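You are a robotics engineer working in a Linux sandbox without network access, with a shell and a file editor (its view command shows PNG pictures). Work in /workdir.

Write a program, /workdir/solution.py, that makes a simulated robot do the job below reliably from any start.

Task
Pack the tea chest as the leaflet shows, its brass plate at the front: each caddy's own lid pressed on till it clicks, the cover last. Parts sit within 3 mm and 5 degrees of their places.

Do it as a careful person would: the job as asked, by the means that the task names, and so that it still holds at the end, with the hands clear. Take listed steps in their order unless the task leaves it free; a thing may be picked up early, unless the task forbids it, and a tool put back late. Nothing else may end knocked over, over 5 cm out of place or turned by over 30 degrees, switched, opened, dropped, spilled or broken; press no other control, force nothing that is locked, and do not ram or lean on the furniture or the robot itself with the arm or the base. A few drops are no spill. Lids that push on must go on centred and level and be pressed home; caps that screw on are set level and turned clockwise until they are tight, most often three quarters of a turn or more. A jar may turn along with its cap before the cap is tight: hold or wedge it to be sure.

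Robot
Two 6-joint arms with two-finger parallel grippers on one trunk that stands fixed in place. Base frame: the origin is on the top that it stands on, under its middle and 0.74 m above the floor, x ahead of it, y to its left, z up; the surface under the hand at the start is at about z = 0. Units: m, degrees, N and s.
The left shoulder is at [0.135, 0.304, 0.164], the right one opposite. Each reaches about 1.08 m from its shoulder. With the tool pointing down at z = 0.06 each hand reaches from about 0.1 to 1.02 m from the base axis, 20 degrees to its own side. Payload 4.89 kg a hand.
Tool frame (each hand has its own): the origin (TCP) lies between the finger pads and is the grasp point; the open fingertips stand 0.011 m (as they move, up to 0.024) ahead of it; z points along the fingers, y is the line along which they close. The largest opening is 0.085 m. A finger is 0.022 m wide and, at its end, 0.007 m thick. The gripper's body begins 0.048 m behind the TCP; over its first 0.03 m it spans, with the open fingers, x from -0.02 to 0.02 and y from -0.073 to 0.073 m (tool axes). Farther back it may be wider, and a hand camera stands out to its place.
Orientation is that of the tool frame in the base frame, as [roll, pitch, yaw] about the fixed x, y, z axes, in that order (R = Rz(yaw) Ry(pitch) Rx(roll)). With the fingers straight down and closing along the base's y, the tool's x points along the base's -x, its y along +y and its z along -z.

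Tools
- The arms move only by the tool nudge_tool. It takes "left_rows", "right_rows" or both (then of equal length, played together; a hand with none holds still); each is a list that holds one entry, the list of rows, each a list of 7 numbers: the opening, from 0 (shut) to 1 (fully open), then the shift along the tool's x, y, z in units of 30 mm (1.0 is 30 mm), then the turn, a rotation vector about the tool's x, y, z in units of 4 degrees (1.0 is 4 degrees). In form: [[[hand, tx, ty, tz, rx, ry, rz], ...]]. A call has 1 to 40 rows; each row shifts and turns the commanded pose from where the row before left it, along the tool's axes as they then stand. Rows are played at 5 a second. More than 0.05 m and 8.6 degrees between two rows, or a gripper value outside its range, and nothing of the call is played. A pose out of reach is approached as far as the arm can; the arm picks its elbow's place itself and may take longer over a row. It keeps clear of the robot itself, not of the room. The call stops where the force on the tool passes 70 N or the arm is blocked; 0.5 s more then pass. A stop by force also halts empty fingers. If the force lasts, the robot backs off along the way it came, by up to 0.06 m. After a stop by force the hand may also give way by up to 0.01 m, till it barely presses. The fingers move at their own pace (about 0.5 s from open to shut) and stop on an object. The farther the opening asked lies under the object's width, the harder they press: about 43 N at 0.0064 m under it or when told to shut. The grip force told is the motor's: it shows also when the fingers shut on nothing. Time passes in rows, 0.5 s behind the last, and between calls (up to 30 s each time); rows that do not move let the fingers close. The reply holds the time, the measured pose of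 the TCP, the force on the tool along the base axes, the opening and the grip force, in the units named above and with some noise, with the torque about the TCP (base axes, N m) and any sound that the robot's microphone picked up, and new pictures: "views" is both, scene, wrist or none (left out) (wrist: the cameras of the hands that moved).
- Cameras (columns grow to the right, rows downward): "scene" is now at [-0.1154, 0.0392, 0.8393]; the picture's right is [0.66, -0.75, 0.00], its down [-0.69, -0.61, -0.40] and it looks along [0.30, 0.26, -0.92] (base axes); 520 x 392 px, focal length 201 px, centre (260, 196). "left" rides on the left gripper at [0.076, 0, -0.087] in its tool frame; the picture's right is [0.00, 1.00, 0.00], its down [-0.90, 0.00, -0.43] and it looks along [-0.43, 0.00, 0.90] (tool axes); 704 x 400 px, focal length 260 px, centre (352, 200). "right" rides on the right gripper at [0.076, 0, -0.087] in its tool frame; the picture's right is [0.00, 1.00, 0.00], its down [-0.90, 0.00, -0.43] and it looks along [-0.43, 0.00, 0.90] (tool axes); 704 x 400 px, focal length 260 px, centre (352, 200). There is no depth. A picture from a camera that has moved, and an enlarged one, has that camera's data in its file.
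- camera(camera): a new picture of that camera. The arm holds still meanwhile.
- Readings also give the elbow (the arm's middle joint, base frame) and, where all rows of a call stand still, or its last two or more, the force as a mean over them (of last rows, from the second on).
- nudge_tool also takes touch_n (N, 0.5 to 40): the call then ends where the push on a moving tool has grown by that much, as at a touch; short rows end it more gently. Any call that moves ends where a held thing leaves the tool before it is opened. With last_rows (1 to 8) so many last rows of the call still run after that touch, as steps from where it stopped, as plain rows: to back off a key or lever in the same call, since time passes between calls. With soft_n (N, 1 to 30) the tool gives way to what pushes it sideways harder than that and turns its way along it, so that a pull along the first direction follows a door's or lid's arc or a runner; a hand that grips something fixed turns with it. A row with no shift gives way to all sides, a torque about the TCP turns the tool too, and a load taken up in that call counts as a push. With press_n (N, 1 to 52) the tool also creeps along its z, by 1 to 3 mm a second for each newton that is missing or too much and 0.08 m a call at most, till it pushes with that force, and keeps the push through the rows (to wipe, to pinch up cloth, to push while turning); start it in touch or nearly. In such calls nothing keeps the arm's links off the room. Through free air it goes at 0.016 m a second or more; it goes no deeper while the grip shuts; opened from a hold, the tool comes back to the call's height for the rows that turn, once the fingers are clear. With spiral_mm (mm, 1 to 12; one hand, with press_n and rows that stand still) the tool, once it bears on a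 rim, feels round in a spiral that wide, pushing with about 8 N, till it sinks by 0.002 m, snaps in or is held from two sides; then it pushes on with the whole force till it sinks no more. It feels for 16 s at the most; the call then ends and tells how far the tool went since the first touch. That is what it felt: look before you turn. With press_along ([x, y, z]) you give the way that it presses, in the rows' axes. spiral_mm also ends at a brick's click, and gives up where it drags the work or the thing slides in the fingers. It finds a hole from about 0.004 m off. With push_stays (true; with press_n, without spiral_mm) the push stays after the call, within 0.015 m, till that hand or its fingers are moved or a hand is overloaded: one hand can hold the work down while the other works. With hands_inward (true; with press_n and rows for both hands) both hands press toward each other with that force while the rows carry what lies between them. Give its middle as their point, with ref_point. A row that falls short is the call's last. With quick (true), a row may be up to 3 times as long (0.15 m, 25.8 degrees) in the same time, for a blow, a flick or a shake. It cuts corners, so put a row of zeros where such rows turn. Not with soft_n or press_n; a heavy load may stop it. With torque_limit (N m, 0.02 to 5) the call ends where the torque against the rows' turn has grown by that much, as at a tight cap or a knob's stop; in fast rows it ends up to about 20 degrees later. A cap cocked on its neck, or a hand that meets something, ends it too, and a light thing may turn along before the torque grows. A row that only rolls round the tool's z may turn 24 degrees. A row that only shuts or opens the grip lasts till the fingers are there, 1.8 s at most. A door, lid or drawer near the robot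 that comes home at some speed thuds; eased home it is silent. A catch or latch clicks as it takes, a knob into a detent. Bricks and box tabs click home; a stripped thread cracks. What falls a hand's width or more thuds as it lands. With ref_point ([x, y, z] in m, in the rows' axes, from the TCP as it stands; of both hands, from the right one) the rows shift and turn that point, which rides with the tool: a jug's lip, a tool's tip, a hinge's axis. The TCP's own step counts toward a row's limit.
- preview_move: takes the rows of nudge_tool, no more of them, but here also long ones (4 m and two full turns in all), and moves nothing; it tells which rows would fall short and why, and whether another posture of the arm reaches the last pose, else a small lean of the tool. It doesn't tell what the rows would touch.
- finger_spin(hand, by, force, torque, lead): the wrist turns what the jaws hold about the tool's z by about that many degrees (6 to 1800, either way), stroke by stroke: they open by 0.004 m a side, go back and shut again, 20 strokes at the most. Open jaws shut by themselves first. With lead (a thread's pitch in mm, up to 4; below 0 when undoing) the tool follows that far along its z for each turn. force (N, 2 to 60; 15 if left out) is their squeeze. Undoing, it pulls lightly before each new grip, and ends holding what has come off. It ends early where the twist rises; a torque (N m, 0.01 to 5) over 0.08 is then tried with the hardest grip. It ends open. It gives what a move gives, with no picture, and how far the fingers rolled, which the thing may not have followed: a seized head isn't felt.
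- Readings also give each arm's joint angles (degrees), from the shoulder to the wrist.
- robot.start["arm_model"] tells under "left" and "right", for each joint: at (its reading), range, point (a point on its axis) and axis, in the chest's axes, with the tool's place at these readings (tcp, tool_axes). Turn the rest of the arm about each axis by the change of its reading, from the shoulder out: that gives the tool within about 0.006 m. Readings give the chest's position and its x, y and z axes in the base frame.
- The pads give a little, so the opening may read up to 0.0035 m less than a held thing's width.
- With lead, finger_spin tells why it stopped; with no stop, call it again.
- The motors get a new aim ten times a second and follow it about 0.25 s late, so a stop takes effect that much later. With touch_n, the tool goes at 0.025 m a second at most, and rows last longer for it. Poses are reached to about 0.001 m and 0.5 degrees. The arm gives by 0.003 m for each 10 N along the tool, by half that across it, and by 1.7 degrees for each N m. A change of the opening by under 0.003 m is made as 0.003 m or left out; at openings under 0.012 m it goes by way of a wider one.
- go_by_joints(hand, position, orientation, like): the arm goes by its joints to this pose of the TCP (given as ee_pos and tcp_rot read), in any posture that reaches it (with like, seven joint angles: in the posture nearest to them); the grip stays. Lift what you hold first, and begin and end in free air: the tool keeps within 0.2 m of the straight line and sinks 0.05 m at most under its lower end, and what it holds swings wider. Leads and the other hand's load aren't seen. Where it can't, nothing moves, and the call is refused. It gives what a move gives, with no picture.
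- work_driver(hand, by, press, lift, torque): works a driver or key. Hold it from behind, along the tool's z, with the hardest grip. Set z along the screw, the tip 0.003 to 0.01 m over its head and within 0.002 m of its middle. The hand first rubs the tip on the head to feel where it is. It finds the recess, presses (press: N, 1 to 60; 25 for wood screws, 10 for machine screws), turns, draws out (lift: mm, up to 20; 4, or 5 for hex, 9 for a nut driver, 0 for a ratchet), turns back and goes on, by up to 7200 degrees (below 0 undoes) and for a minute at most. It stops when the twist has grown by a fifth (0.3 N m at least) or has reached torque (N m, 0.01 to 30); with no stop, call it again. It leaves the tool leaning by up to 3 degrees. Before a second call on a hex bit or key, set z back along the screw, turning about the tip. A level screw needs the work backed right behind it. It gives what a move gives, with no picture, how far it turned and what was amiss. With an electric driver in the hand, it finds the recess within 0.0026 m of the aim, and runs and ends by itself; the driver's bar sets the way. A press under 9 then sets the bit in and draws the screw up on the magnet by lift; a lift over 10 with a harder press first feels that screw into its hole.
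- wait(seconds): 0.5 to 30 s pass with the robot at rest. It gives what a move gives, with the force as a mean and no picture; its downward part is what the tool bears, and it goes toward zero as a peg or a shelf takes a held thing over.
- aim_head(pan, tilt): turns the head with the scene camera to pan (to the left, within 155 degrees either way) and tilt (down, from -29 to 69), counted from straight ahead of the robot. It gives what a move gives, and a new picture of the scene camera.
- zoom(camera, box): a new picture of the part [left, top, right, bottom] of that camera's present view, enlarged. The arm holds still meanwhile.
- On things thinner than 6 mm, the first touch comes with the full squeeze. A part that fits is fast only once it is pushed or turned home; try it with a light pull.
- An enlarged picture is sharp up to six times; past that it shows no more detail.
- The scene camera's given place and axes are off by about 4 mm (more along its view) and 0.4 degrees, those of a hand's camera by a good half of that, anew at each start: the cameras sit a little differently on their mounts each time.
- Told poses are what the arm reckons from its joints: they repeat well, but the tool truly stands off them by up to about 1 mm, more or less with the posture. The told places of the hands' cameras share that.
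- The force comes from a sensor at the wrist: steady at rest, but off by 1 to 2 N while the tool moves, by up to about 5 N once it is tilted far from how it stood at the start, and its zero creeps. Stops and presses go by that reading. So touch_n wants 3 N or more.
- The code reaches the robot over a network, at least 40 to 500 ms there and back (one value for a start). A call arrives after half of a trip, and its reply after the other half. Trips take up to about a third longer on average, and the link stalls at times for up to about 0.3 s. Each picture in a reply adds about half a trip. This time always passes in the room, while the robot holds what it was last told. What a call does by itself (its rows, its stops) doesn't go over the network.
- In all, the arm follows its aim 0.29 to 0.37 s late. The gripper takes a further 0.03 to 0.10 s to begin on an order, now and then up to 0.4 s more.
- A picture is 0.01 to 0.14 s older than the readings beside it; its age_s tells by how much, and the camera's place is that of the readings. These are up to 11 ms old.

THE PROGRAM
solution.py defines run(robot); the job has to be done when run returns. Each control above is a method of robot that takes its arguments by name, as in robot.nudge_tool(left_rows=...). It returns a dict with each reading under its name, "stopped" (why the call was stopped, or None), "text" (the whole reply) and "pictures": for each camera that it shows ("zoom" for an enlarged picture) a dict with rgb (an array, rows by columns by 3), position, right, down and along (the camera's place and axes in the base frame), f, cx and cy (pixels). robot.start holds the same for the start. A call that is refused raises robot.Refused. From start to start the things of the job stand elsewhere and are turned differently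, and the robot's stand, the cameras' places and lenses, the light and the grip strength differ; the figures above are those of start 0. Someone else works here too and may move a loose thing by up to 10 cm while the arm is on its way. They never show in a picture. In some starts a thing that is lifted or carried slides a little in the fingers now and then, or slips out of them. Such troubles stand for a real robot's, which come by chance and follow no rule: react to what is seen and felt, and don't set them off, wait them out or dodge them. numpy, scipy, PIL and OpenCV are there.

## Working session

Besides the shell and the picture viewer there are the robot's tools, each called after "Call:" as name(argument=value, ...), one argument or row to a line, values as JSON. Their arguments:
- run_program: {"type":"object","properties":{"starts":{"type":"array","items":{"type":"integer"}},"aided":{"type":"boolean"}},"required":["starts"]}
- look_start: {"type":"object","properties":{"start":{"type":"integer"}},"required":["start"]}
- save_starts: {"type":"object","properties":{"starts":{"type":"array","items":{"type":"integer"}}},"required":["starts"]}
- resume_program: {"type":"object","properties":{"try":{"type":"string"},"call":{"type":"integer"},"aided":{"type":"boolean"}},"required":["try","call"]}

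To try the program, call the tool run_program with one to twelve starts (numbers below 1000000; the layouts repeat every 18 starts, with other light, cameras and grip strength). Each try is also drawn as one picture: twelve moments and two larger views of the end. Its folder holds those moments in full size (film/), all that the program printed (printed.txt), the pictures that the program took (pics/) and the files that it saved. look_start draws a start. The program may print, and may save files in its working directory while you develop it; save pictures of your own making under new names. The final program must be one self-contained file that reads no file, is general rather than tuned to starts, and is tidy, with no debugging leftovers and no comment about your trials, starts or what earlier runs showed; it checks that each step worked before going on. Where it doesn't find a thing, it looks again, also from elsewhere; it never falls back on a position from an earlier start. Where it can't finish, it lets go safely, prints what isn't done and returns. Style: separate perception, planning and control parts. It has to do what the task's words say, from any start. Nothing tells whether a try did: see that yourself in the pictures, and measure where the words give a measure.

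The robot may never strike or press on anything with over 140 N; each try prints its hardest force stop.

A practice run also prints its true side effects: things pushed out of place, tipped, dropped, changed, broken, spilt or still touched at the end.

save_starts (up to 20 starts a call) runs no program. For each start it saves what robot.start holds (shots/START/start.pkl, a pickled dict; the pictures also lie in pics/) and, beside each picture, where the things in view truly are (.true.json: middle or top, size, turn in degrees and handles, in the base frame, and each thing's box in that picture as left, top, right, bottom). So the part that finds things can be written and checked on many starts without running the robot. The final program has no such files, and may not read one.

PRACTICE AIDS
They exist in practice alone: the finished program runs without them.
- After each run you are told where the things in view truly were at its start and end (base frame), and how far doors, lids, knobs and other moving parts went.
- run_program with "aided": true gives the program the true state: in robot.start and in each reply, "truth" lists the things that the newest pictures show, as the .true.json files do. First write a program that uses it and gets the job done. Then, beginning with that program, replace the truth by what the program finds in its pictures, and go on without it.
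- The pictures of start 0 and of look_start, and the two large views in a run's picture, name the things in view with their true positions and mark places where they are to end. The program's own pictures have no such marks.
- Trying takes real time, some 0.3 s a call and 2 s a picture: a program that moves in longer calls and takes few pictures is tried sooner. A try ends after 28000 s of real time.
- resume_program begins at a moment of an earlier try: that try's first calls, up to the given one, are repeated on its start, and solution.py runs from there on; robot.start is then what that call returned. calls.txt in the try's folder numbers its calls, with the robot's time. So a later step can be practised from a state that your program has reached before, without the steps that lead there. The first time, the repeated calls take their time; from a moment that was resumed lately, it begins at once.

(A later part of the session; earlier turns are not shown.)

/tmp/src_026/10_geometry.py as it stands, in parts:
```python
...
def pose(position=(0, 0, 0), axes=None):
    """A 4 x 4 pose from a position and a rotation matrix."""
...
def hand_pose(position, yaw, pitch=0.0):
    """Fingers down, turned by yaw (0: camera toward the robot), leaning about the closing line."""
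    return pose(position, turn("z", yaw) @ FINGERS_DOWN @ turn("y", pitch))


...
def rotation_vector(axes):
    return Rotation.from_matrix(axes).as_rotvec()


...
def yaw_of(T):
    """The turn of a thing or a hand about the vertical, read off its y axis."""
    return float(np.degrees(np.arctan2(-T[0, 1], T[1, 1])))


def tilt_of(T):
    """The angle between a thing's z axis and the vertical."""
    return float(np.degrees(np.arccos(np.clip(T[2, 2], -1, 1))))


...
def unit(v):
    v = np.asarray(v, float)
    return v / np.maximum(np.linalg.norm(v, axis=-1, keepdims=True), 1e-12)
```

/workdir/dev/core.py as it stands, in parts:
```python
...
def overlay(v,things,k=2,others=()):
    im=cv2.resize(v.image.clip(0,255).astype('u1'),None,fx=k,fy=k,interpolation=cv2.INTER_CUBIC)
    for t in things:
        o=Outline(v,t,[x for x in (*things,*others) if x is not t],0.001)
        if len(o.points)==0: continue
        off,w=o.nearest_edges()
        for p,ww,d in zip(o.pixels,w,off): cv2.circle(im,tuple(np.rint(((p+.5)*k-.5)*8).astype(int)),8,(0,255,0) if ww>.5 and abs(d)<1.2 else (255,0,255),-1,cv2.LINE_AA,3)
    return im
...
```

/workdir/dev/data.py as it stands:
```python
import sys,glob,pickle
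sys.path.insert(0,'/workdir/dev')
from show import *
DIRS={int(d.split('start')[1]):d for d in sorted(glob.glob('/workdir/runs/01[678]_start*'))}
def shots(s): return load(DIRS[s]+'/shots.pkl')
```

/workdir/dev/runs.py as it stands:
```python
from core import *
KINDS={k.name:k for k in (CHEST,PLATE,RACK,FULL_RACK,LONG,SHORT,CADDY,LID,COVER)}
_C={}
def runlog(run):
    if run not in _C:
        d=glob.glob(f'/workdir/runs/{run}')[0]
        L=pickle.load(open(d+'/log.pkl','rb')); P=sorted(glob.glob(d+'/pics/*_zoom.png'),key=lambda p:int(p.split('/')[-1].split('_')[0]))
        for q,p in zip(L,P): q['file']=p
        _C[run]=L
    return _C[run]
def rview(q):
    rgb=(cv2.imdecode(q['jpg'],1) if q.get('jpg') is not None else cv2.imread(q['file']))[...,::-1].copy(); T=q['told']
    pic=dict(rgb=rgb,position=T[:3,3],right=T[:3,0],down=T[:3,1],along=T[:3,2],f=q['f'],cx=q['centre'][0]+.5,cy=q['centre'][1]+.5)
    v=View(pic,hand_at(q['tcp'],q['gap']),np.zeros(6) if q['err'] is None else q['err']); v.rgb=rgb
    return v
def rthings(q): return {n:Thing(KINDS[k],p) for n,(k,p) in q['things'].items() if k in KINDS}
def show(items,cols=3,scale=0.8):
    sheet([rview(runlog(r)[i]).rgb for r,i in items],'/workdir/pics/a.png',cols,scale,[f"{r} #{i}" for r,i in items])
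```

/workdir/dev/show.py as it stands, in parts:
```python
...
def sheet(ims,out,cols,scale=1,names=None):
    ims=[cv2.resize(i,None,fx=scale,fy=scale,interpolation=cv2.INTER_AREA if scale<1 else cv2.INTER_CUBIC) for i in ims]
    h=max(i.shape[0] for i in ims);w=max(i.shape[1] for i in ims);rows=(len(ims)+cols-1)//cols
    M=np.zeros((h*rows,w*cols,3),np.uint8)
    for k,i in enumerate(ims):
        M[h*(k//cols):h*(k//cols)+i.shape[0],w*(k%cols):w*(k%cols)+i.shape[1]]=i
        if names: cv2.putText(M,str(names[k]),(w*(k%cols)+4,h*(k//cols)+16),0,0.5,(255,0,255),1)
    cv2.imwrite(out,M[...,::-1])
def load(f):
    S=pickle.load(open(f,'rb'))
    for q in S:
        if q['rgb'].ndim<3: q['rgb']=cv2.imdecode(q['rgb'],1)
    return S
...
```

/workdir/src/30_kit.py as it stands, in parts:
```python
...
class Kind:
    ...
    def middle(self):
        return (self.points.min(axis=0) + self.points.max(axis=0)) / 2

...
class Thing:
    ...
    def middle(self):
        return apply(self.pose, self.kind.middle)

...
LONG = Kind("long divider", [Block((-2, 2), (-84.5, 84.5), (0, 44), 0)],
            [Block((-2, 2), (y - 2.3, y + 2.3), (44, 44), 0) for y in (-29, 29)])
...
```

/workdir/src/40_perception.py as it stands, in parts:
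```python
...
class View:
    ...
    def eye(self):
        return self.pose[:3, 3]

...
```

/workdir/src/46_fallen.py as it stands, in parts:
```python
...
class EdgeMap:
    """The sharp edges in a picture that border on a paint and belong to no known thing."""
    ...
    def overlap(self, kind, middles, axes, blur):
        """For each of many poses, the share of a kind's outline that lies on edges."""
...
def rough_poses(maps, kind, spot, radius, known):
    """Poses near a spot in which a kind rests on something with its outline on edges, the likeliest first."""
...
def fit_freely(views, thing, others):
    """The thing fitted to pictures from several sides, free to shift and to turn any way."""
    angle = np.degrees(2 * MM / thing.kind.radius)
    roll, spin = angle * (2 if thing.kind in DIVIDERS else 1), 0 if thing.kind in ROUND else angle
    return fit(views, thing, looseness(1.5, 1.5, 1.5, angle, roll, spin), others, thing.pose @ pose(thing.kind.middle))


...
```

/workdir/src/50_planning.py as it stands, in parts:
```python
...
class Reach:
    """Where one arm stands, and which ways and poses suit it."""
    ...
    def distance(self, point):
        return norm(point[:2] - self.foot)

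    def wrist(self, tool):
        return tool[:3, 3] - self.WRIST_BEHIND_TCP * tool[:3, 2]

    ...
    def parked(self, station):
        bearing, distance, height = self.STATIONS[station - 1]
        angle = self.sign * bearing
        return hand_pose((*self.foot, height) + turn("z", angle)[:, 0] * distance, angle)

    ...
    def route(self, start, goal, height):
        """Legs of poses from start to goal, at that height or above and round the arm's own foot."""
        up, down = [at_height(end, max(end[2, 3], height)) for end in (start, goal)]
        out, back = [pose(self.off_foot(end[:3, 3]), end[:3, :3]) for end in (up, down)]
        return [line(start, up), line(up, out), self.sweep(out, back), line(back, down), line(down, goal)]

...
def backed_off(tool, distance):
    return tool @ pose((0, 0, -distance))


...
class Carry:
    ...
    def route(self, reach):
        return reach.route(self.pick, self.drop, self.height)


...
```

View /workdir/pics/a.png

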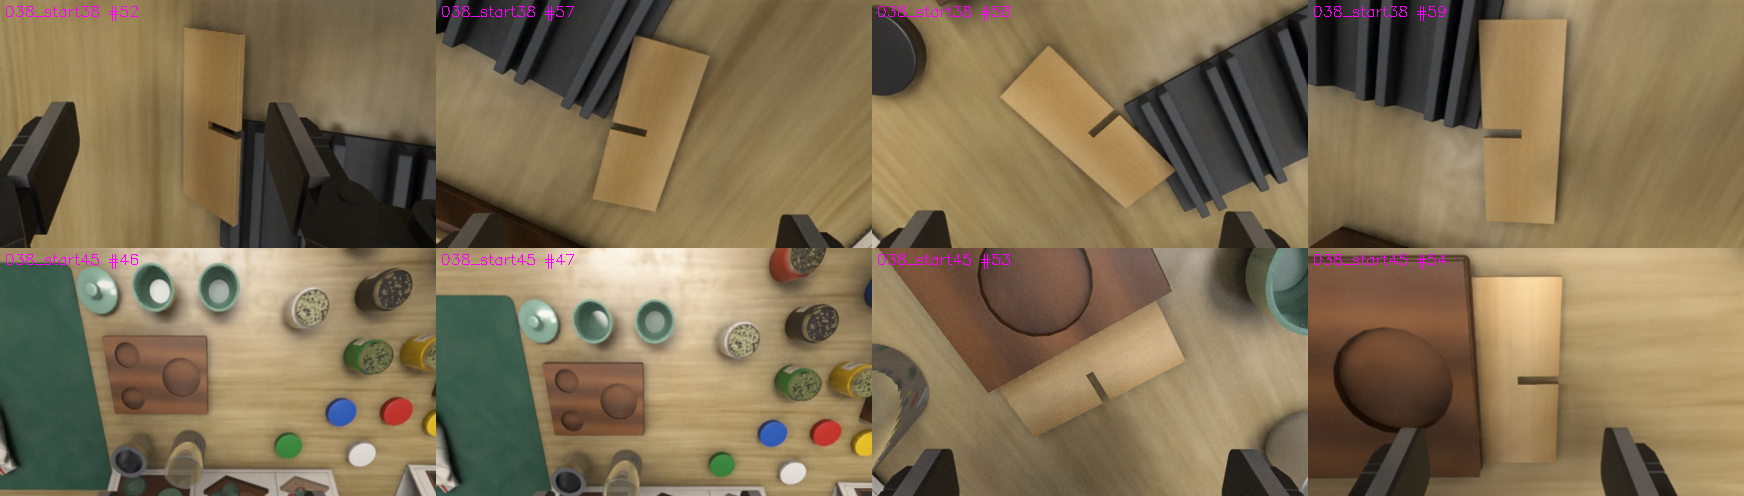

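```bash
cd /workdir && ls runs/038_start45 | head; sed -n '322,329p' runs/038_start45/calls.txt | cut -c1-700; grep -n "fell short" -B6 runs/038_start37/log.txt | grep -v preview | sed 's/  */ /g' | cut -c1-170 | head -14; awk '{n=substr($1,2)+0} n>=200 && n<=300' runs/038_start45/log.txt | grep preview | sed 's/^[^p]*//; s/row [0-9]*//' | cut -c1-100 | sort | uniq -c
```

```text
calls.txt
film
film.png
log.pkl
log.txt
pics
printed.txt
solution.py
322 470.6 s nudge_tool
323 472.0 s nudge_tool
324 474.4 s nudge_tool
325 475.4 s nudge_tool
326 476.8 s nudge_tool
327 477.8 s nudge_tool
328 479.1 s nudge_tool
329 480.1 s nudge_tool
235-[304 472s] picture#45 right (320.5,-16.2,206.1 y90.0 t60.2) f380
236-[304 472s] fit#45 fit_held short divider 0.77 (319.5,-18.8,199.4 y0.1 t59.8) moved[-1. -0.1 -0.2] err[-1.5 -1.7 1.4] dyaw 0.1 TILT 60 short
237-[304 472s] fit#45 fit_held short divider 0.85 (319.5,-15.9,198.7 y0.1 t59.8) moved[-1. 2.7 -0.9] err[-1.5 1.1 0.8] dyaw 0.1 TILT 60 short
238-[304 472s] fit#45 fit_held short divider 0.85 (319.5,-16.0,198.9 y0.1 t60.1) moved[-1. 2.7 -0.8] err[-1.5 1.1 0.8] dyaw 0.1 TILT 60 short
239-[304 472s] fit#45 fit_held short divider 0.86 (319.5,-14.1,197.7 y0.2 t61.4) moved[-1. 4.8 -2.4] err[-1.5 3.2 -0.7] dyaw 0.2 TILT 60 short
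240-[307 480s] at (320.1,21.6,237.3 y90.2 t59.8) aim [319.6 21.8 236.9] F [0.6 1.5 1.9] M [ 12. 5. -12.] 6
241:[311 486s] SETBACK hand_over the right arm stopped: it fell short
242:[311 486s] SETBACK install the right arm stopped: it fell short
243-[313 489s] at (323.5,-250.1,284.4 y52.8 t42.2) aim [ 323.5 -250.1 284.4] F [ 0.8 2.2 -0.3] M [-20. 8. -9.]
244-[313 489s] install second short divider
245-[313 489s] bring_over
246:[314 490s] SETBACK bring_over the right arm stopped: it fell short
247:[314 490s] SETBACK install the right arm stopped: it fell short
248-[315 491s] at (323.5,-250.1,284.4 y52.8 t42.2) aim [ 323.5 -250.1 284.4] F [ 0.8 2.1 -0.3] M [-15. 8. -6.]
      1 preview l (: the arm would meet the robot's body; short by 0.021 m and 5.0 
      1 preview l (: the arm would meet the robot's body; short by 0.023 m and 6.0 
      2 preview r (: joint 3 at its end (1 is at the shoulder); short by 0.019 m a
      2 preview r (: joint 3 at its end (1 is at the shoulder); short by 0.021 m a
      8 preview r (: joint 3 at its end (1 is at the shoulder); short by 0.023 m a
      8 preview r (: joint 3 at its end (1 is at the shoulder); short by 0.024 m a
      2 preview r (: joint 3 at its end (1 is at the shoulder); short by 0.027 m a
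      2 preview r (: joint 3 at its end (1 is at the shoulder); short by 0.029 m a
      8 preview r (: joint 3 at its end (1 is at the shoulder); short by 0.03 m an
      2 preview r (: joint 3 at its end (1 is at the shoulder); short by 0.034 m a
      2 preview r (: the arm would meet the other arm; short by 0.025 m and 11.0 d
```

```bash
cd /workdir && cat src/10_geometry.py src/20_shapes.py src/30_kit.py | cut -c1-200; ls dev; python3 -c "
import pickle,glob
s=pickle.load(open(sorted(glob.glob('shots/*/start.pkl'))[0],'rb'))
print(s['arm_model']['right'])" | cut -c1-1500
```

```text
# ---------------------------------------------------------------- geometry

def turn(axis, degrees):
    """Rotation matrix about 'x', 'y' or 'z'."""
    return Rotation.from_euler(axis, degrees, degrees=True).as_matrix()


def pose(position=(0, 0, 0), axes=None):
    """A 4 x 4 pose from a position and a rotation matrix."""
    T = np.eye(4)
    T[:3, 3] = position
    if axes is not None:
        T[:3, :3] = axes
    return T


def upright(x, y, z=0.0, yaw=0.0):
    """The pose of a thing that stands level."""
    return pose((x, y, z), turn("z", yaw))


def hand_pose(position, yaw, pitch=0.0):
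    """Fingers down, turned by yaw (0: camera toward the robot), leaning about the closing line."""
    return pose(position, turn("z", yaw) @ FINGERS_DOWN @ turn("y", pitch))


def shifted(T, dx=0.0, dy=0.0, dz=0.0):
    """The pose moved along the base axes."""
    return pose(T[:3, 3] + (dx, dy, dz), T[:3, :3])


def at_height(T, z):
    return shifted(T, dz=z - T[2, 3])


def apply(T, points):
    return np.asarray(points, float) @ T[:3, :3].T + T[:3, 3]


def twist(v):
    """The pose for a shift (m) and a rotation vector (rad), given as six numbers."""
    return pose(v[:3], Rotation.from_rotvec(v[3:]).as_matrix())


def rotation_vector(axes):
    return Rotation.from_matrix(axes).as_rotvec()


def wrap(degrees, period=360.0):
    return (degrees + period / 2) % period - period / 2


def yaw_of(T):
    """The turn of a thing or a hand about the vertical, read off its y axis."""
    return float(np.degrees(np.arctan2(-T[0, 1], T[1, 1])))


def tilt_of(T):
    """The angle between a thing's z axis and the vertical."""
    return float(np.degrees(np.arccos(np.clip(T[2, 2], -1, 1))))


def apart(A, B):
    """Level distance between two poses."""
    return float(np.linalg.norm(A[:2, 3] - B[:2, 3]))


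def unit(v):
    v = np.asarray(v, float)
    return v / np.maximum(np.linalg.norm(v, axis=-1, keepdims=True), 1e-12)


# ---------------------------------------------------------------- shapes

class Block:
    """A box in a thing's own axes, given in mm.

    shade tells whether it looks lighter (1) or darker (-1) than what lies behind it, 0 if that
    varies, and None if its outline is not to be looked for.
    """

    def __init__(self, x, y, z, shade=None):
        self.low, self.high = np.sort(np.array([x, y, z], float), axis=1).T * MM
        self.shade = shade

    def corners(self):
        return np.array(list(product(*zip(self.low, self.high))))

    def wireframe(self):
        """Points along the edges."""
        return np.vstack([np.linspace(a, b, 2 + int(norm(a - b) / (6 * MM)))
                          for a, b in combinations(self.corners(), 2) if np.count_nonzero(a - b) == 1])

    def distance(self, points):
        beyond = np.maximum(self.low - points, points - self.high)
        return norm(np.maximum(beyond, 0), axis=-1) + np.minimum(beyond.max(axis=-1), 0)

    def hides(self, eye, points):
        rays = points - eye + 1e-12
        a, b = (self.low + SKIN - eye) / rays, (self.high - SKIN - eye) / rays
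        enter, leave = np.minimum(a, b).max(axis=1), np.maximum(a, b).min(axis=1)
        return (enter < leave) & (enter < 1) & (leave > 0)

    def outline(self, eye):
        """Points on the silhouette, its direction there, and the direction toward the inside."""
        ends, faces = (self.low, self.high), (eye < self.low, eye > self.high)
        for along, i, j in product(range(3), (0, 1), (0, 1)):
            a, b = (along + 1) % 3, (along + 2) % 3
            if faces[i][a] == faces[j][b]:
                continue
            length = self.high[along] - self.low[along]
            count = max(2, round(length / EDGE_STEP))
            points, direction, inward = np.zeros((3, count, 3))
            points[:, along] = self.low[along] + length * (np.arange(count) + 0.5) / count
            points[:, a], points[:, b] = ends[i][a], ends[j][b]
            direction[:, along] = 1
            inward[:, a], inward[:, b] = 1 - 2 * i, 1 - 2 * j
            yield points, direction, inward


class Drum:
    """A cylinder round a thing's own z axis, given in mm."""

    def __init__(self, radius, z, shade=None):
        self.radius, self.bottom, self.top = radius * MM, z[0] * MM, z[1] * MM
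        self.shade = shade

    def corners(self):
        return np.vstack([ring(self.radius, z, 12) for z in (self.bottom, self.top)])

    def wireframe(self):
        return self.corners()

    def distance(self, points):
        beyond = np.stack([norm(points[..., :2], axis=-1) - self.radius,
                           np.maximum(self.bottom - points[..., 2], points[..., 2] - self.top)], -1)
        return norm(np.maximum(beyond, 0), axis=-1) + np.minimum(beyond.max(axis=-1), 0)

    def hides(self, eye, points):
        rays = points - eye + 1e-12
        a, b = [(z - eye[2]) / rays[:, 2] for z in (self.bottom + SKIN, self.top - SKIN)]
        enter, leave = np.maximum(np.minimum(a, b), 0), np.minimum(np.maximum(a, b), 1)
        nearest = np.clip(-(rays[:, :2] @ eye[:2]) / (rays[:, :2] ** 2).sum(axis=1), enter, leave)
        passing = norm(eye[:2] + nearest[:, None] * rays[:, :2], axis=1)
        return (enter < leave) & (passing < self.radius - SKIN)

    def outline(self, eye):
        """Points on the rims and flanks in sight, their direction, and the way toward the inside."""
        outward = ring(1.0, 0.0, 2 * round(np.pi * self.radius / EDGE_STEP))
        near_side = outward @ eye > self.radius
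        for z, open_to_eye in ((self.top, eye[2] > self.top), (self.bottom, eye[2] < self.bottom)):
            shown = outward[near_side | open_to_eye]
            yield shown * self.radius + (0, 0, z), np.cross((0, 0, 1), shown), -shown
        if norm(eye[:2]) > self.radius:
            heights = np.arange(self.bottom + EDGE_STEP / 2, self.top, EDGE_STEP)
            for side in (-1, 1):
                angle = np.arctan2(eye[1], eye[0]) + side * np.arccos(self.radius / norm(eye[:2]))
                flank = np.tile((np.cos(angle), np.sin(angle), 0), (len(heights), 1))
                up = np.tile((0.0, 0.0, 1.0), (len(heights), 1))
                yield flank * self.radius + up * heights[:, None], up, -flank


SKIN = 0.3 * MM         # a solid does not hide what lies this near its surface
EDGE_STEP = 2.5 * MM    # between the points of an outline


def ring(radius, z, count):
    angles = np.arange(count) * 2 * np.pi / count
    return np.column_stack([radius * np.cos(angles), radius * np.sin(angles), np.full(count, z)])


def frame(inner, outer, z, shade=None):
    """The four bars of a rectangular frame, from its half sizes."""
    return ([Block((s * inner[0], s * outer[0]), (-outer[1], outer[1]), z, shade) for s in (-1, 1)]
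            + [Block((-outer[0], outer[0]), (s * inner[1], s * outer[1]), z, shade) for s in (-1, 1)])


# ---------------------------------------------------------------- the kit and the hand

@dataclass(frozen=True, eq=False)
class Kind:
    """A sort of thing: the solids it is made of, and further shapes that only give outlines."""
    name: str
    solids: list
    marks: list = field(default_factory=list)

    @cached_property
    def points(self):
        return np.vstack([solid.wireframe() for solid in self.solids])

    @cached_property
    def middle(self):
        return (self.points.min(axis=0) + self.points.max(axis=0)) / 2

    @cached_property
    def radius(self):
        return norm(self.points - self.middle, axis=1).max()

    def outline(self, eye):
        """The outline that an eye sees: points, its direction there, the way inward, and its shade."""
        pieces = [(*piece, np.full(len(piece[0]), shape.shade))
                  for shape in self.solids + self.marks if shape.shade is not None
                  for piece in shape.outline(eye)]
        columns = [np.concatenate(column) for column in zip(*pieces)]
        hidden = np.any([solid.hides(eye, columns[0]) for solid in self.solids], axis=0)
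        return [column[~hidden] for column in columns]


@dataclass(eq=False)
class Thing:
    kind: Kind
    pose: np.ndarray
    support: float = 0.0            # the share of its outline that a picture bore out
    misfits: np.ndarray = None      # how badly each paint has explained its looks so far

    @property
    def place(self):
        return self.pose[:3, 3]

    @property
    def middle(self):
        return apply(self.pose, self.kind.middle)

    @property
    def points(self):
        return apply(self.pose, self.kind.points)

    @property
    def lies_level(self):
        return np.abs(self.pose[2, :3]).max() > 0.99999

    @property
    def stands(self):
        return self.pose[2, 2] > 0.99999

    def at(self, new_pose):
        return replace(self, pose=new_pose)


def stood(kind, axes):
    """The pose of a thing that is turned so and rests on the level of the origin, its middle right above it."""
    return pose((*-(axes @ kind.middle)[:2], -(kind.points @ axes[2]).min()), axes)


def distance_to(things, points):
    """How far each point lies from the nearest of these things."""
    least = np.full(len(points), np.inf)
    for thing in things:
        own = apply(inv(thing.pose), points)
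        least = np.min([least, *(solid.distance(own) for solid in thing.kind.solids)], axis=0)
    return least


def room(mover, obstacles, enough=0.02):
    """The least distance between a thing and the obstacles, counted up to what is enough."""
    least, points = enough, mover.points
    for obstacle in obstacles:
        near = points[norm(points - obstacle.middle, axis=1) < obstacle.kind.radius + least]
        if len(near):
            least = min(least, distance_to([obstacle], near).min())
    return least


CHEST = Kind("chest",
             frame((56, 85), (66, 95), (0, 34)) + frame((56.2, 85.2), (59.8, 88.8), (34, 42), 1)
             + [Block((-66, 66), (-95, 95), (0, 8))],
             [Block((-66, 66), (-95, 95), (0, 34), -1)])
PLATE = Kind("brass plate", [Block((-67, -66), (-24, 24), (10, 24))])       # in the chest's axes
RACK = Kind("rack",
            [Block((-58, 58), (-45, 45), (0, 4), -1)]
            + [Block((x - 3, x + 3), (-45, 45), (4, 18)) for x in (-45.5, -34.5, -5.5, 5.5, 34.5, 45.5)])
LONG = Kind("long divider", [Block((-2, 2), (-84.5, 84.5), (0, 44), 0)],
            [Block((-2, 2), (y - 2.3, y + 2.3), (44, 44), 0) for y in (-29, 29)])
SHORT = Kind("short divider", [Block((-2, 2), (-55.5, 55.5), (0, 44), 0)])
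RACK_SLOTS = (-0.04, 0.0, 0.04)
FULL_RACK = Kind("rack with dividers",
                 RACK.solids + [Block((x / MM - 2, x / MM + 2), (-55.5, 55.5), (4, 48), 0) for x in RACK_SLOTS])
CADDY = Kind("caddy", [Drum(24, (0.5, 50), 0), Drum(21.5, (50, 60))],
             [Drum(21.5, (50, 50), 0), Drum(20.8, (60, 60), 0)])
LID = Kind("lid", [Drum(24, (0, 14.5), 0)])
COVER = Kind("cover",
             frame((61, 90), (66, 95), (0, 51)) + frame((50, 79), (66, 95), (47, 51))
             + [Drum(10.6, (60, 72.5), 0)],
             [Block((-66, 66), (-95, 95), (0, 51), -1)] + frame((50, 79), (66, 95), (51, 51), 0))
ROUND, DIVIDERS = (CADDY, LID), (LONG, SHORT)


def fingertip_reach(gap):
    """How far the fingertips stand ahead of the TCP at an opening."""
    return np.sqrt(0.057 ** 2 - (gap / 2 - 0.005) ** 2) - 0.033


@lru_cache
def hand_kind(gap):
    """The gripper and its camera in the tool's axes, at an opening."""
    inner, tip = gap / 2 / MM, fingertip_reach(gap) / MM
    solids = [Block((-38, 38), (-45, 45), (-150, -60)), Block((-20, 20), (-45, 45), (-78, -48)),
              Block((38, 100), (-25, 25), (-125, -97))]
    for s in (-1, 1):
        solids += [Block((-11, 11), (s * inner, s * (inner + 7.5)), (tip - 38, tip)),
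                   Block((-7.5, 7.5), (s * inner, s * (inner + 13.5)), (tip - 38, tip - 4)),
                   Block((-14, 14), (s * inner, s * (inner + 30)), (tip - 58, tip - 38)),
                   Block((-20, 20), (s * min(inner, 20), s * 73), (-78, tip - 58))]
    return Kind("hand", solids)


def hand_at(tool_pose, gap):
    return Thing(hand_kind(round(float(gap), 3)), tool_pose)


# An arm's foot and the shoulder that swings round it, which lies along the own x axis.
SHOULDER = Kind("shoulder", [Drum(76, (0, 232)), Block((0, 205), (-62, 62), (100, 228))])
backup
base0.py
build.sh
caddies.pkl
cal.pkl
col.pkl
collect.py
core.py
core0.py
data.py
drops.py
e1.py
e2.py
e3.py
e4.py
e5.py
e6.py
fall.py
found.pkl
hook.py
hook_collect.py
hook_drop.py
hook_insert.py
keep
lg.sh
meas_chest.py
mk.sh
mkdrop.sh
p5.pkl
probes.py
run_collect.py
run_hand.py
run_lid.py
run_phys.py
runloc.sh
runs.py
show.py
sub.py
t.py
t7.py
t_any.py
t_bare.py
t_box.py
t_cal.py
t_cal2.py
t_col.py
t_cover.py
t_dims.py
t_feat.py
t_find.py
t_held2.py
t_lab0.py
t_loc.py
t_loc2.py
t_loc3.py
t_neg.py
t_paint.py
t_plan.py
t_plan2.py
t_plate2.py
t_push.py
t_refit.py
t_tint.py
{'at': [34.95, 15.21, 0.0, 84.04, 99.2, 90.03, 34.96], 'range': [[-170.0, 170.0], [-95.0, 112.0], [0.0, 0.0], [2.0, 164.0], [-66.0, 273.0], [-170.0, 170.0], [-175.0, 175.0]], 'point': [[0.06, -0.42, 0.0], [-0.0191, -0.3069, 0.0], [-0.0191, -0.3069, 0.0], [0.1474, -0.3504, 0.4101], [0.4645, -0.1287, 0.3472], [0.3917, -0.0246, 0.3472], [0.4737, 0.0326, 0.2471]], 'axis': [[0.0, 0.0, 1.0], [-0.5729, 0.8196, 0.0], [0.0, 0.0, 0.0], [-0.5729, 0.8196, 0.0], [0.5729, -0.8196, 0.0], [-0.8196, -0.5729, 0.0008], [-0.0003, -0.0009, -1.0]], 'slides': [False, False, False, False, False, False, False], 'tcp': [0.4736, 0.0325, 0.105], 'tool_axes': [[-1.0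, 0.0001, 0.0003], [0.0001, 1.0, -0.0009], [-0.0003, -0.0009, -1.0]]}
```

```bash
cd /workdir/dev && cat core.py sub.py | cut -c1-160 | head -40; cat > ik.py <<'E'
from core import *
import pickle,glob
AM=pickle.load(open(sorted(glob.glob('/workdir/shots/*/start.pkl'))[0],'rb'))['arm_model']
def fk(side,q):
    m=AM[side]; T=np.eye(4)
    for a,a0,p,ax in zip(q,m['at'],m['point'],m['axis']):
        if norm(ax)>0.5: T=T@pose(p)@pose(axes=Rotation.from_rotvec(np.radians(a-a0)*unit(ax)).as_matrix())@pose(-np.array(p))
    return pose((0,0,0.1639))@T@pose(m['tcp'],Rotation.from_matrix(np.array(m['tool_axes']).T).as_matrix())
def ik(side,T,q0):
    def r(q):
        D=inv(T)@fk(side,q); return np.r_[D[:3,3]*10,rotation_vector(D[:3,:3]),1e-6*(q-q0)]
    s=least_squares(r,q0); return s.x,norm(s.fun)
def track(side,poses,q=None):
    q=np.array(AM[side]['at']) if q is None else q; out=[]
    for T in poses: q,e=ik(side,T,q); out.append((q,e))
    return out
if __name__=='__main__':
    np.set_printoptions(precision=0,suppress=True,linewidth=150)
    R=Reach('right'); home=fk('right',AM['right']['at'])
    for lean in (60,-60):
        T=hand_pose((0.3206,-0.0166,0.2059),90,lean)
        if T[1,2]>0: break
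    B=backed_off(T,0.09)
    q=track('right',[t for l in R.route(home,B,0.15) for t in l])[-1][0]
    P=[t for l in R.route(B,R.parked(1),0.15) for t in l]
    for T,(q,e) in zip(P,track('right',P,q)): print(T[:3,3]*1000,round(yaw_of(T)),round(R.distance(R.wrist(T))*1000),q,round(e,3))
E
python3 ik.py | cut -c1-200
```

```text
import sys,glob,time;sys.path.insert(0,'/workdir/dev')
for f in sorted(glob.glob('/workdir/src/[0-4]*.py')): exec(compile(open(f).read(),f,'exec'))
from data import DIRS,shots,load,sheet
import pickle
np.set_printoptions(precision=2,suppress=True,linewidth=170)
def mkview(q,err=None): return View(q,hand_at(q['tcp'],q['gap']),np.zeros(6) if err is None else err)
def truth(s,q=None):
    T=pickle.load(open(DIRS[s]+'/truth.pkl','rb')) if s!=17 else {}
    ts=list(T.values()) if T else [t for q2 in shots(s) for t in q2['truth']]
    D={t['name']+(str(t['centre'][0]) if 'short' in t['name'] else ''):t for t in ts}
    if q: D.update({t['name']+(str(t['centre'][0]) if 'short' in t['name'] else ''):t for t in q['truth']})
    W={}
    for n,t in D.items():
        k={'long':LONG,'short':SHORT}.get(n.split()[0]) or (CADDY if 'tea caddy' in n else LID if 'caddy lid' in n else COVER if 'cover' in n else None)
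        if k: W[n]=Thing(k,upright(*t['centre'][:2],t['foot_top_z'][0],t['yaw']+90));W[n].colour=n.split()[0]
    x,y=W['long divider'].place[:2]
    W['chest']=Thing(CHEST,upright(x,y-0.235));W['rack']=Thing(RACK,upright(x-0.04,y))
    return W
def overlay(v,things,k=2,others=()):
    im=cv2.resize(v.image.clip(0,255).astype('u1'),None,fx=k,fy=k,interpolation=cv2.INTER_CUBIC)
    for t in things:
        o=Outline(v,t,[x for x in (*things,*others) if x is not t],0.001)
        if len(o.points)==0: continue
        off,w=o.nearest_edges()
        for p,ww,d in zip(o.pixels,w,off): cv2.circle(im,tuple(np.rint(((p+.5)*k-.5)*8).astype(int)),8,(0,255,0) if ww>.5 and abs(d)<1.2 else (255,0,255),-1,cv2
    return im
def calib(S,W,side):
    vs=[mkview(q) for q in S if q['name'].startswith(side[0].upper()+'chest')]
    if len(vs)<2: return np.zeros(6),None
    return mount_error_from(vs,W['chest'],[t for n,t in W.items() if n!='chest'])
P,F,L,C,J,K,G,S=['/workdir/src/'+n+'.py' for n in ('40_perception','45_finding','50_planning','60_control','70_job','30_kit','10_geometry','20_shapes')]
def sub(f,a,b):
    s=open(f).read(); assert s.count(a)==1,(f,s.count(a),a); open(f,'w').write(s.replace(a,b))Traceback (most recent call last):
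  File "/workdir/dev/ik.py", line 19, in <module>
    R=Reach('right'); home=fk('right',AM['right']['at'])
      ^^^^^
NameError: name 'Reach' is not defined
```

```bash
cd /workdir/dev && sed -i "s/^import pickle,glob/import pickle,glob\nexec(compile(open('\/workdir\/src\/50_planning.py').read(),'50','exec'))/" ik.py && python3 ik.py | cut -c1-200
```

```text
[ 321. -116.  255.] 85 262 [ -8. -36.   0. 143. 102.  33. -96.] 0.0
[ 321. -138.  260.] 80 242 [-13. -42.   0. 143.  98.  35. -94.] 0.0
[ 322. -160.  265.] 74 223 [-17. -47.   0. 143.  93.  38. -93.] 0.0
[ 322. -181.  269.] 69 207 [-22. -52.   0. 142.  89.  40. -92.] 0.0
[ 323. -203.  274.] 64 193 [-27. -56.   0. 140.  84.  43. -91.] 0.0
[ 323. -225.  278.] 59 181 [-32. -59.   0. 139.  79.  45. -91.] 0.0
[ 323. -246.  283.] 54 172 [-37. -61.   0. 137.  75.  48. -91.] 0.0
[ 324. -268.  288.] 48 164 [-42. -63.   0. 136.  72.  50. -91.] 0.0
[ 324. -290.  292.] 43 160 [-47. -64.   0. 134.  70.  52. -90.] 0.0
[ 329. -311.  297.] 38 161 [-48. -63.   0. 133.  73.  55. -85.] 0.0
[ 336. -331.  302.] 33 168 [-47. -61.   0. 133.  78.  58. -77.] 0.0
[ 342. -352.  306.] 27 175 [-46. -58.   0. 132.  83.  61. -71.] 0.0
[ 346. -373.  311.] 22 183 [-46. -56.   0. 131.  86.  65. -66.] 0.0
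[ 349. -395.  315.] 17 191 [-46. -53.   0. 129.  88.  68. -61.] 0.0
[ 350. -417.  319.] 12 200 [-47. -51.   0. 128.  89.  71. -56.] 0.0
[ 349. -438.  323.] 7 209 [-48. -49.   0. 126.  89.  74. -52.] 0.0
[ 347. -460.  328.] 1 219 [-49. -47.   0. 124.  89.  77. -49.] 0.0
[ 343. -481.  332.] -4 228 [-50. -44.   0. 123.  89.  79. -46.] 0.0
[ 338. -502.  337.] -9 238 [-52. -42.   0. 121.  88.  81. -43.] 0.0
[ 331. -523.  341.] -14 248 [-55. -40.   0. 119.  86.  84. -40.] 0.0
[ 329. -544.  346.] -19 265 [-56. -37.   0. 116.  85.  86. -36.] 0.0
[ 330. -566.  351.] -25 285 [-57. -33.   0. 114.  85.  87. -32.] 0.0
[ 330. -588.  355.] -30 307 [-58. -30.   0. 111.  83.  89. -28.] 0.0
[ 330. -609.  360.] -35 330 [-59. -26.   0. 108.  82.  90. -24.] 0.0
```

```bash
cd /workdir/dev && cat t_any.py | cut -c1-220; cat > t_x.py <<'E'
from runs import *
L=runlog('038_start36')
calls=[(i,q['anyhow']) for i,q in enumerate(L) if 'anyhow' in q]
true=Thing(LONG,calls[-1][1][-1])
for i,(n,kind,lost,paint,radius,known,res) in calls[:2]:
    views=[rview(q) for q in L[i-n+1:i+1]]; known=[Thing(KINDS[k],p) for k,p in known]
    maps=[EdgeMap(v,paint,known) for v in views]
    def ov(t): return np.array([e.overlap(t.kind,t.middle[None],t.pose[None,:3,:3],1.7)[0] for e in maps])
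    f=fit_freely(views,true,known); print(i,'true',f.support,ov(f),tilt_of(f.pose),f.middle*1000, 'res',ov(Thing(LONG,res)))
    for t in islice(rough_poses(maps,LONG,Thing(LONG,lost).middle,radius,known),12): print('  ',t.middle*1000,round(tilt_of(t.pose)),ov(t))
ims=[]
for v,e in zip(views,maps):
    im=overlay(v,[f],1,known); im[e.distances.min(axis=0)==0]=(255,0,0); ims.append(im)
sheet(ims,'/workdir/pics/a.png',3,0.9,['']*3)
E
python3 t_x.py | cut -c1-200
```

```text
"""Replay recorded find_anyhow calls; python3 t_any.py 'list expr of case numbers' [v]"""
from runs import *
import sys,os
def cases(runs):
    out=[]
    for run in runs:
        for i,q in enumerate(runlog(run)):
            if 'anyhow' in q and q.get('jpg') is not None: out.append((run,i))
    return out
def setup(run,i):
    L=runlog(run); n,k,p,paint,rad,known,res=L[i]['anyhow']
    return [rview(q) for q in L[i-n+1:i+1]],Thing(KINDS[k],p),paint,rad,[Thing(KINDS[a],b) for a,b in known],res
def truths(run,i):
    """true middles of things of the lost kind that no known thing accounts for"""
    L=runlog(run); n,k,p,paint,rad,known,res=L[i]['anyhow']
    key={'caddy':'tea caddy','lid':'caddy lid'}.get(k,k); T=[]
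    for q in L[i-n+1:i+1]:
        for t in q['truth'] or []:
            c=np.array(t['centre'])
            if key in t['name'] and all(norm(c-x[0])>.004 for x in T) and all(a!=k or norm(Thing(KINDS[a],b).middle-c)>.008 for a,b in known): T.append((c,t['tilt']))
    return T
def judge(r,T):
    if r is None: return 'none'
    for c,t in T:
        if norm(r.middle-c)<.0045: return 'ok' if abs(tilt_of(r.pose)-t)<9 else 'FLIP' if abs(180-tilt_of(r.pose)-t)<9 else 'TILT'
    return 'near' if any(norm(r.middle-c)<.015 for c,t in T) else 'FALSE'
if __name__=='__main__':
    C=cases(sorted(os.path.basename(d) for d in glob.glob('/workdir/runs/03[34]_*')))
    from collections import Counter
    S=Counter()
    for n,(run,i) in enumerate(C):
        nn,k,p,paint,rad,known,res=runlog(run)[i]['anyhow']; T=truths(run,i); lost=Thing(KINDS[k],p)
        d=min([norm(c[:2]-lost.middle[:2]) for c,t in T],default=9)
        S[rad,k[:5],'in' if d<rad else 'out',judge(res is not None and lost.at(res) or None,T)]+=1
    print(len(C)); [print(k,v) for k,v in sorted(S.items())]
18 true 0.8356541553538671 [0.2  0.5  0.12] 24.815213157031387 [204.64 571.75  24.1 ] res [0.31 0.23 0.33]
   [195.51 585.79  25.17] 176 [0.35 0.4  0.4 ]
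   [195.56 563.33  45.7 ] 161 [0.43 0.2  0.39]
   [195.84 574.71  28.37] 173 [0.37 0.26 0.38]
   [194.19 585.64  72.33] 177 [0.3  0.37 0.34]
   [195.67 579.68  27.67] 3 [0.33 0.31 0.37]
   [195.39 574.69  42.66] 10 [0.33 0.25 0.43]
   [194.26 575.78  43.82] 172 [0.32 0.39 0.29]
   [191.96 570.69  69.24] 171 [0.26 0.41 0.32]
   [294.54 476.93  66.44] 175 [0.2  0.41 0.38]
   [195.8  568.82  43.68] 10 [0.36 0.28 0.35]
   [152.16 607.45  46.3 ] 176 [0.29 0.36 0.34]
   [175.34 581.17  41.38] 93 [0.25 0.45 0.28]
21 true 0.8401761226721384 [0.35 0.28 0.28] 24.91771473881098 [205.04 571.98  25.2 ] res [0.31 0.44 0.46]
   [190.75 569.26  21.1 ] 168 [0.19 0.52 0.55]
   [192.18 588.33  28.18] 12 [0.28 0.51 0.45]
   [191.63 578.61  27.76] 167 [0.22 0.54 0.47]
   [199.18 587.38  61.9 ] 167 [0.22 0.48 0.52]
   [191.52 557.02  23.54] 167 [0.13 0.55 0.52]
   [190.  589.3  20. ] 13 [0.17 0.49 0.54]
   [190.51 579.17  23.14] 168 [0.16 0.5  0.53]
   [189.56 573.36  49.86] 173 [0.4  0.4  0.35]
   [202.04 595.64  26.78] 16 [0.47 0.32 0.35]
   [191.06 609.07  27.14] 168 [0.22 0.43 0.49]
   [192.15 555.97  27.37] 168 [0.26 0.4  0.47]
   [200.62 574.31  68.5 ] 165 [0.23 0.37 0.53]
```

View /workdir/pics/a.png

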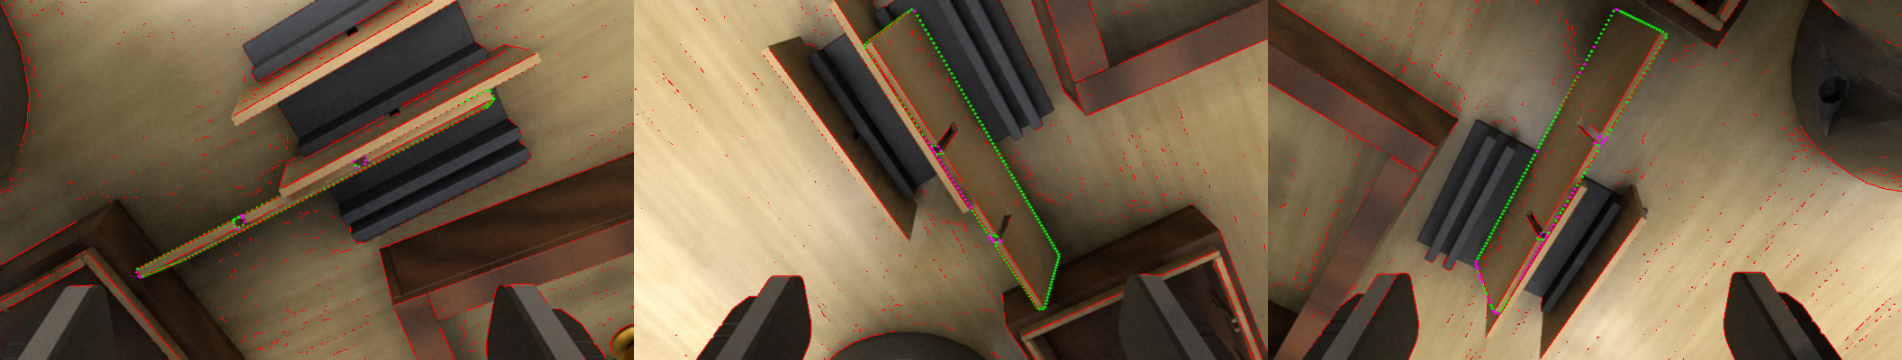

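```bash
cd /workdir && cat src/45_finding.py | cut -c1-200
```

```text
# ---------------------------------------------------------------- perception: finding things

def rectangle(half_x, half_y, middle=0.0):
    """Points round a rectangle and its normals there, as complex numbers, from half sizes in mm."""
    xs, ys = np.arange(-half_x, half_x, 1.0), np.arange(-half_y, half_y, 1.0)
    points = np.r_[xs + 1j * half_y, xs - 1j * half_y, half_x + 1j * ys, -half_x + 1j * ys]
    return middle + points * MM, np.r_[np.full(2 * len(xs), 1j), np.ones(2 * len(ys))]


def circle(radius):
    normals = np.exp(2j * np.pi * np.arange(160) / 160)
    return normals * radius * MM, normals


# What each kind shows from above: the height of that figure, the figure, and a cell size for it.
TOP_FIGURES = {
    CHEST: (0.042, [rectangle(60, 89)], 2 * MM),
    COVER: (0.051, [rectangle(66, 95), rectangle(50, 79)], 2 * MM),
    FULL_RACK: (0.048, [rectangle(2, 55, x) for x in RACK_SLOTS], 1.5 * MM),
    CADDY: (0.060, [circle(21)], 1.2 * MM),
    LID: (0.015, [circle(24)], 1.2 * MM),
}


def edge_directions(view, z, cell):
    """The picture laid flat at a height: its corner, and each cell's edge at twice its angle."""
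    eye = view.eye
    corners = np.array(list(product(*zip((0, 0), view.size))))
    rays = np.column_stack([(corners - view.centre) / view.f, np.ones(4)]) @ view.pose[:3, :3].T
    spread = rays[:, :2] / np.maximum(-rays[:, 2:], 1e-3) * (eye[2] - z)
    low, high = [eye[:2] + np.clip(end, -0.45, 0.45) for end in (spread.min(axis=0), spread.max(axis=0))]
    xs, ys = np.meshgrid(*[np.arange(a, b, cell) for a, b in zip(low, high)], indexing="ij")
    points = np.stack([xs, ys, np.full_like(xs, z)], axis=-1)
    smooth = cv2.GaussianBlur(view.image, (0, 0), 0.5 * cell * view.f / (eye[2] - z))
    along_y, along_x = contrast_of(sample(smooth, view.project(points)))
    slope = along_x + 1j * along_y
    power = (np.abs(slope) ** 2).mean(axis=-1) + (1.5 * FAINT_EDGE) ** 2
    return low, (slope ** 2).mean(axis=-1) / power * view.frames(points)


def sightings(view, kind, most):
    """The likeliest rough poses of a kind's top figure in a picture."""
    z, figures, cell = TOP_FIGURES[kind]
    points, normals = [np.concatenate(column) for column in zip(*figures)]
    low, directions = edge_directions(view, z, cell)
    shape = [cv2.getOptimalDFTSize(n + int(np.abs(points).max() / cell)) for n in directions.shape]
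    spectrum = fft2(directions, shape)
    yaws = [0] if kind in ROUND else np.arange(-90, 90, 3)
    scores = []
    for yaw in yaws:
        spin, stencil = np.exp(1j * np.radians(yaw)), np.zeros(shape, np.complex64)
        cells = np.round(points * spin / cell)
        np.add.at(stencil, (cells.real.astype(int), cells.imag.astype(int)), (normals * spin) ** 2)
        match = ifft2(spectrum * fft2(stencil).conj()).real / len(points)
        scores.append(match[:directions.shape[0], :directions.shape[1]])
    score, which = np.max(scores, axis=0), np.argmax(scores, axis=0)
    peaks = np.argwhere((score == maximum_filter(score, int(0.03 / cell))) & (score > 0.3))
    peaks = sorted(peaks, key=lambda peak: -score[tuple(peak)])[:most]
    return [Thing(kind, upright(*(low + peak * cell), 0, yaws[which[tuple(peak)]])) for peak in peaks]


def find_all(view, kind, others=()):
    """Every thing of a kind that stands on the table in a picture, the best seen first."""
    loose = looseness(2, 2, yaw=0 if kind in ROUND else 1.5)
    fitted = [fit([view], guess, loose, others) for guess in sightings(view, kind, 14 if kind in ROUND else 3)]
    return sorted((thing for thing in fitted if thing and looks_like(view, thing)),
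                  key=lambda thing: -thing.support)


# ---------------------------------------------------------------- perception: looks

# A tint is redness, blueness and lightness, measured against the table's.
TINT_AXES = np.array([[1, -1, 0], [-0.5, -0.5, 1], [0.2, 0.2, 0.2]])
PAINTS = {"red": (0.95, -0.28, -0.22), "green": (-0.86, 0.06, -0.2), "blue": (-0.66, 1.23, -0.15),
          "yellow": (0.05, -1.07, 0.0), "white": (-0.11, 0.32, 0.0), "black": (-0.12, 0.4, -0.52)}
PALE_WOOD, DARK_WOOD = (0.04, -0.08, 0.0), (0.25, 0.1, -0.35)
SHEEN = np.array([-0.03, 0.1, -0.07])       # what any glossy paint fades to
WORST_MISFIT = 0.35
PAINTED_SPOTS = {LID: ring(0.012, 0.015, 24),
                 CADDY: np.vstack([ring(0.0229, 0.05, 96), ring(0.024, 0.047, 48)])}


def tint_of(view, colours):
    return np.log((colours + 10) / (view.table_colour + 10)) @ TINT_AXES.T


def tints(view, thing, points, others=()):
    """The tints at those of a thing's points that are in sight."""
    points = apply(thing.pose, points)
    return tint_of(view, view.colours(points)[view.shows(points, [thing, *others])])


def tint(view, thing, points):
    seen = tints(view, thing, points)
    return np.median(seen, axis=0) if len(seen) else np.full(3, np.nan)


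def grain(view, thing, z):
    """How speckled a round thing's top is: tea leaves are, paint is not."""
    rings = [apply(thing.pose, ring(radius * MM, z, 90)) for radius in (9, 11, 13, 15, 17)]
    grey = view.colours(np.array(rings)).mean(axis=-1)
    return np.abs(grey - np.roll(grey, 4, axis=1)).mean() / (grey.mean() + 10)


LEAST_SUPPORT = {CHEST: 0.55, FULL_RACK: 0.6, RACK: 0.55, LONG: 0.5, SHORT: 0.5, CADDY: 0.6, LID: 0.7, COVER: 0.68}


def looks_like(view, thing):
    """Whether a fitted outline also has the looks of its kind."""
    if thing.support < LEAST_SUPPORT[thing.kind]:
        return False
    if thing.kind is CADDY:
        return grain(view, thing, 0.058) > 0.06
    if thing.kind is LID:
        stands_out = norm(tint(view, thing, PAINTED_SPOTS[LID]) - tint(view, thing, ring(0.034, 0, 36)))
        return grain(view, thing, 0.015) < 0.05 and stands_out > 0.25
    if thing.kind is FULL_RACK:
        plate = [(x, y, 0.004) for x in (-0.053, -0.024, -0.016, 0.016, 0.024, 0.053)
                 for y in np.linspace(-0.035, 0.035, 8)]
        _, blueness, lightness = tints(view, thing, plate).T
        return ((blueness > 0.2) & (lightness < -0.1)).sum() > 0.75 * len(blueness)
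    return True


def covered_by(view, points):
    """The pixels within the hull of these points."""
    hull = cv2.convexHull(np.int32(view.project(points).clip(-5000, 5000)))
    return cv2.fillConvexPoly(np.zeros(view.size[::-1], np.uint8), hull, 1) > 0


def footprint(thing):
    return thing.points * (1, 1, 0)


def is_bare(view, patch, known):
    """Whether a picture shows nothing but table and known things on a patch."""
    if not view.shows(footprint(patch)).all():
        return False
    explained = np.any([covered_by(view, thing.points) for thing in known], axis=0)
    table = covered_by(view, footprint(patch)) & (distance_from(explained) > 16)
    return (norm(view.contrast, axis=0).mean(axis=-1)[table].max(initial=0) < 0.055
            and np.abs(tint_of(view, view.image[table])[:, :2]).max(initial=0) < 0.4)


def tint_misfits(seen, paints, faintest):
    """How badly paints explain tints, if they may have faded to some share of their strength."""
    seen, paints = np.minimum(seen, (np.inf, np.inf, 0)) - SHEEN, np.array(paints) - SHEEN
    strengths = np.clip((paints * seen).sum(axis=-1) / (paints ** 2).sum(axis=-1), faintest, 1.1)
    return np.nan_to_num(norm(seen - strengths[..., None] * paints, axis=-1), nan=WORST_MISFIT)


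def is_painted(view, colours, paint):
    return tint_misfits(tint_of(view, colours), paint, 0.4) < 0.15 + 0.2 * norm(paint)


def colour_misfits(view, thing):
    """How badly each paint explains a caddy's or a lid's tint. From afar a thin rim looks faded."""
    faintest = 0.2 if norm(view.eye - thing.place) / view.f > 0.6 * MM else 0.8
    return tint_misfits(tint(view, thing, PAINTED_SPOTS[thing.kind]), list(PAINTS.values()), faintest)


def paint_of(name):
    plain = {"rack": PAINTS["black"], "cover": DARK_WOOD}
    return PAINTS.get(name.split()[0], plain.get(name, PALE_WOOD))


def paint_misfit(name, thing):
    return thing.misfits[list(PAINTS).index(name.split()[0])] if thing.kind in ROUND else 0


def shows_plate(view, chest):
    """Whether the chest's front is, at some height, much yellower in its middle than beside it."""
    def blueness(start, z):
        ys = start + np.arange(0, 0.02, 0.002)
        return tint(view, chest, [(-0.0665, y, z) for y in (*ys, *-ys)])[1]

    return any(blueness(0.036, z) - blueness(0, z) > 0.2 for z in np.arange(0.004, 0.032, 0.002))


# The centred lines of print on a label: their height, half their width in degrees, and how much
# each counts. The blank strips lie between and beside them.
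PRINT_LINES = ((0.034, 29, 1.0), (0.026, 42, 0.4), (0.0195, 12, 1.0))
BLANK_STRIPS = (0.0375, 0.0305, 0.0222, 0.016)


def label_yaw(view, caddy, others):
    """The caddy's turn as its label tells it, or None if no print is in sight."""
    toward_eye = np.degrees(np.arctan2(*(view.eye - caddy.place)[1::-1]))
    angles = np.arange(-60, 61)

    def strip(z):
        spots = np.radians(toward_eye + angles)
        return caddy.place + np.column_stack([0.024 * np.cos(spots), 0.024 * np.sin(spots), z + 0 * spots])

    def lightness(z):
        return np.log(np.mean([view.colours(strip(z + dz * MM)) for dz in (-0.5, 0, 0.5)], axis=(0, 2)) + 5)

    blanks = [lightness(z) for z in BLANK_STRIPS]
    middles, score = np.arange(-100, 101), 0
    for (z, half_width, weight), above, below in zip(PRINT_LINES, blanks, blanks[1:]):
        ink = maximum_filter1d((above + below) / 2 - lightness(z), 5) / np.cos(np.radians(angles))
        evidence = (np.clip(ink / 0.08, 0, 1) - 0.5) * view.shows(strip(z), others)
        within = np.clip(half_width + 2 - np.abs(angles - middles[:, None]), -3, 3) / 6 + 0.5
        score = score + weight * within @ (evidence * np.cos(np.radians(angles)))
    return toward_eye + 180 + middles[score.argmax()] if score.max() > 3 else None


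# ---------------------------------------------------------------- perception: telling things apart

class Census:
    """Gathers sightings from picture after picture, and puts the wanted names to them."""
    KINDS = {"chest": CHEST, "rack": FULL_RACK, "cover": COVER, "caddy": CADDY, "lid": LID}

    def __init__(self, names, known):
        self.wanted = {name: self.KINDS[name.split()[-1]] for name in names}
        self.known = known
        self.groups = []

    def add(self, view):
        for kind in set(self.wanted.values()):
            for thing in find_all(view, kind, self.known):
                if any(other.kind is kind and apart(other.pose, thing.pose) < 0.015 for other in self.known):
                    continue
                thing.misfits = colour_misfits(view, thing) if kind in ROUND else np.zeros(len(PAINTS))
                same = [group for group in self.groups
                        if group[0].kind is kind and apart(group[0].pose, thing.pose) < 0.015]
                if not same:
                    self.groups.append([])
                (same or self.groups)[-1].append(thing)

    def identify(self):
        """The best sighting for each name that has a fitting one."""
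        def misfit(name, thing, group):
            if thing.kind is not self.wanted[name]:
                return WORST_MISFIT
            return min(paint_misfit(name, thing) - 0.02 * sum(seen.support for seen in group), WORST_MISFIT)

        names = list(self.wanted)
        things = [replace(max(group, key=lambda seen: seen.support),
                          misfits=np.mean([seen.misfits for seen in group], axis=0)) for group in self.groups]
        costs = np.array([[misfit(name, *pair) for pair in zip(things, self.groups)] for name in names])
        return {names[row]: things[column]
                for row, column in zip(*linear_sum_assignment(costs)) if costs[row, column] < WORST_MISFIT}


def renamed_by_paint(things):
    """The same names and things, paired so that the paints fit best on the whole."""
    names, candidates = list(things), list(things.values())
    _, order = linear_sum_assignment([[paint_misfit(name, thing) for thing in candidates] for name in names])
    return {name: candidates[index] for name, index in zip(names, order)}


def dividers_in_rack(view, others):
    """The rack, its long divider, and the short ones from the nearer on; None if they are not all seen."""
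    for full in find_all(view, FULL_RACK, others)[:1]:
        rack = Thing(RACK, full.pose)
        slots = [full.pose @ upright(x, 0, 0.004) for x in RACK_SLOTS]
        choices = []
        for long_slot in slots:
            in_order = sorted(slots, key=lambda slot: apart(slot, long_slot))
            guesses = [Thing(kind, slot) for kind, slot in zip((LONG, SHORT, SHORT), in_order)]
            choices.append([fit([view], guess, looseness(1, 3), [*others, rack, *(g for g in guesses if g is not guess)])
                            for guess in guesses])
        whole = [dividers for dividers in choices if all(dividers)]
        if whole:
            return rack, *max(whole, key=lambda dividers: sum(divider.support for divider in dividers))
    return None
```

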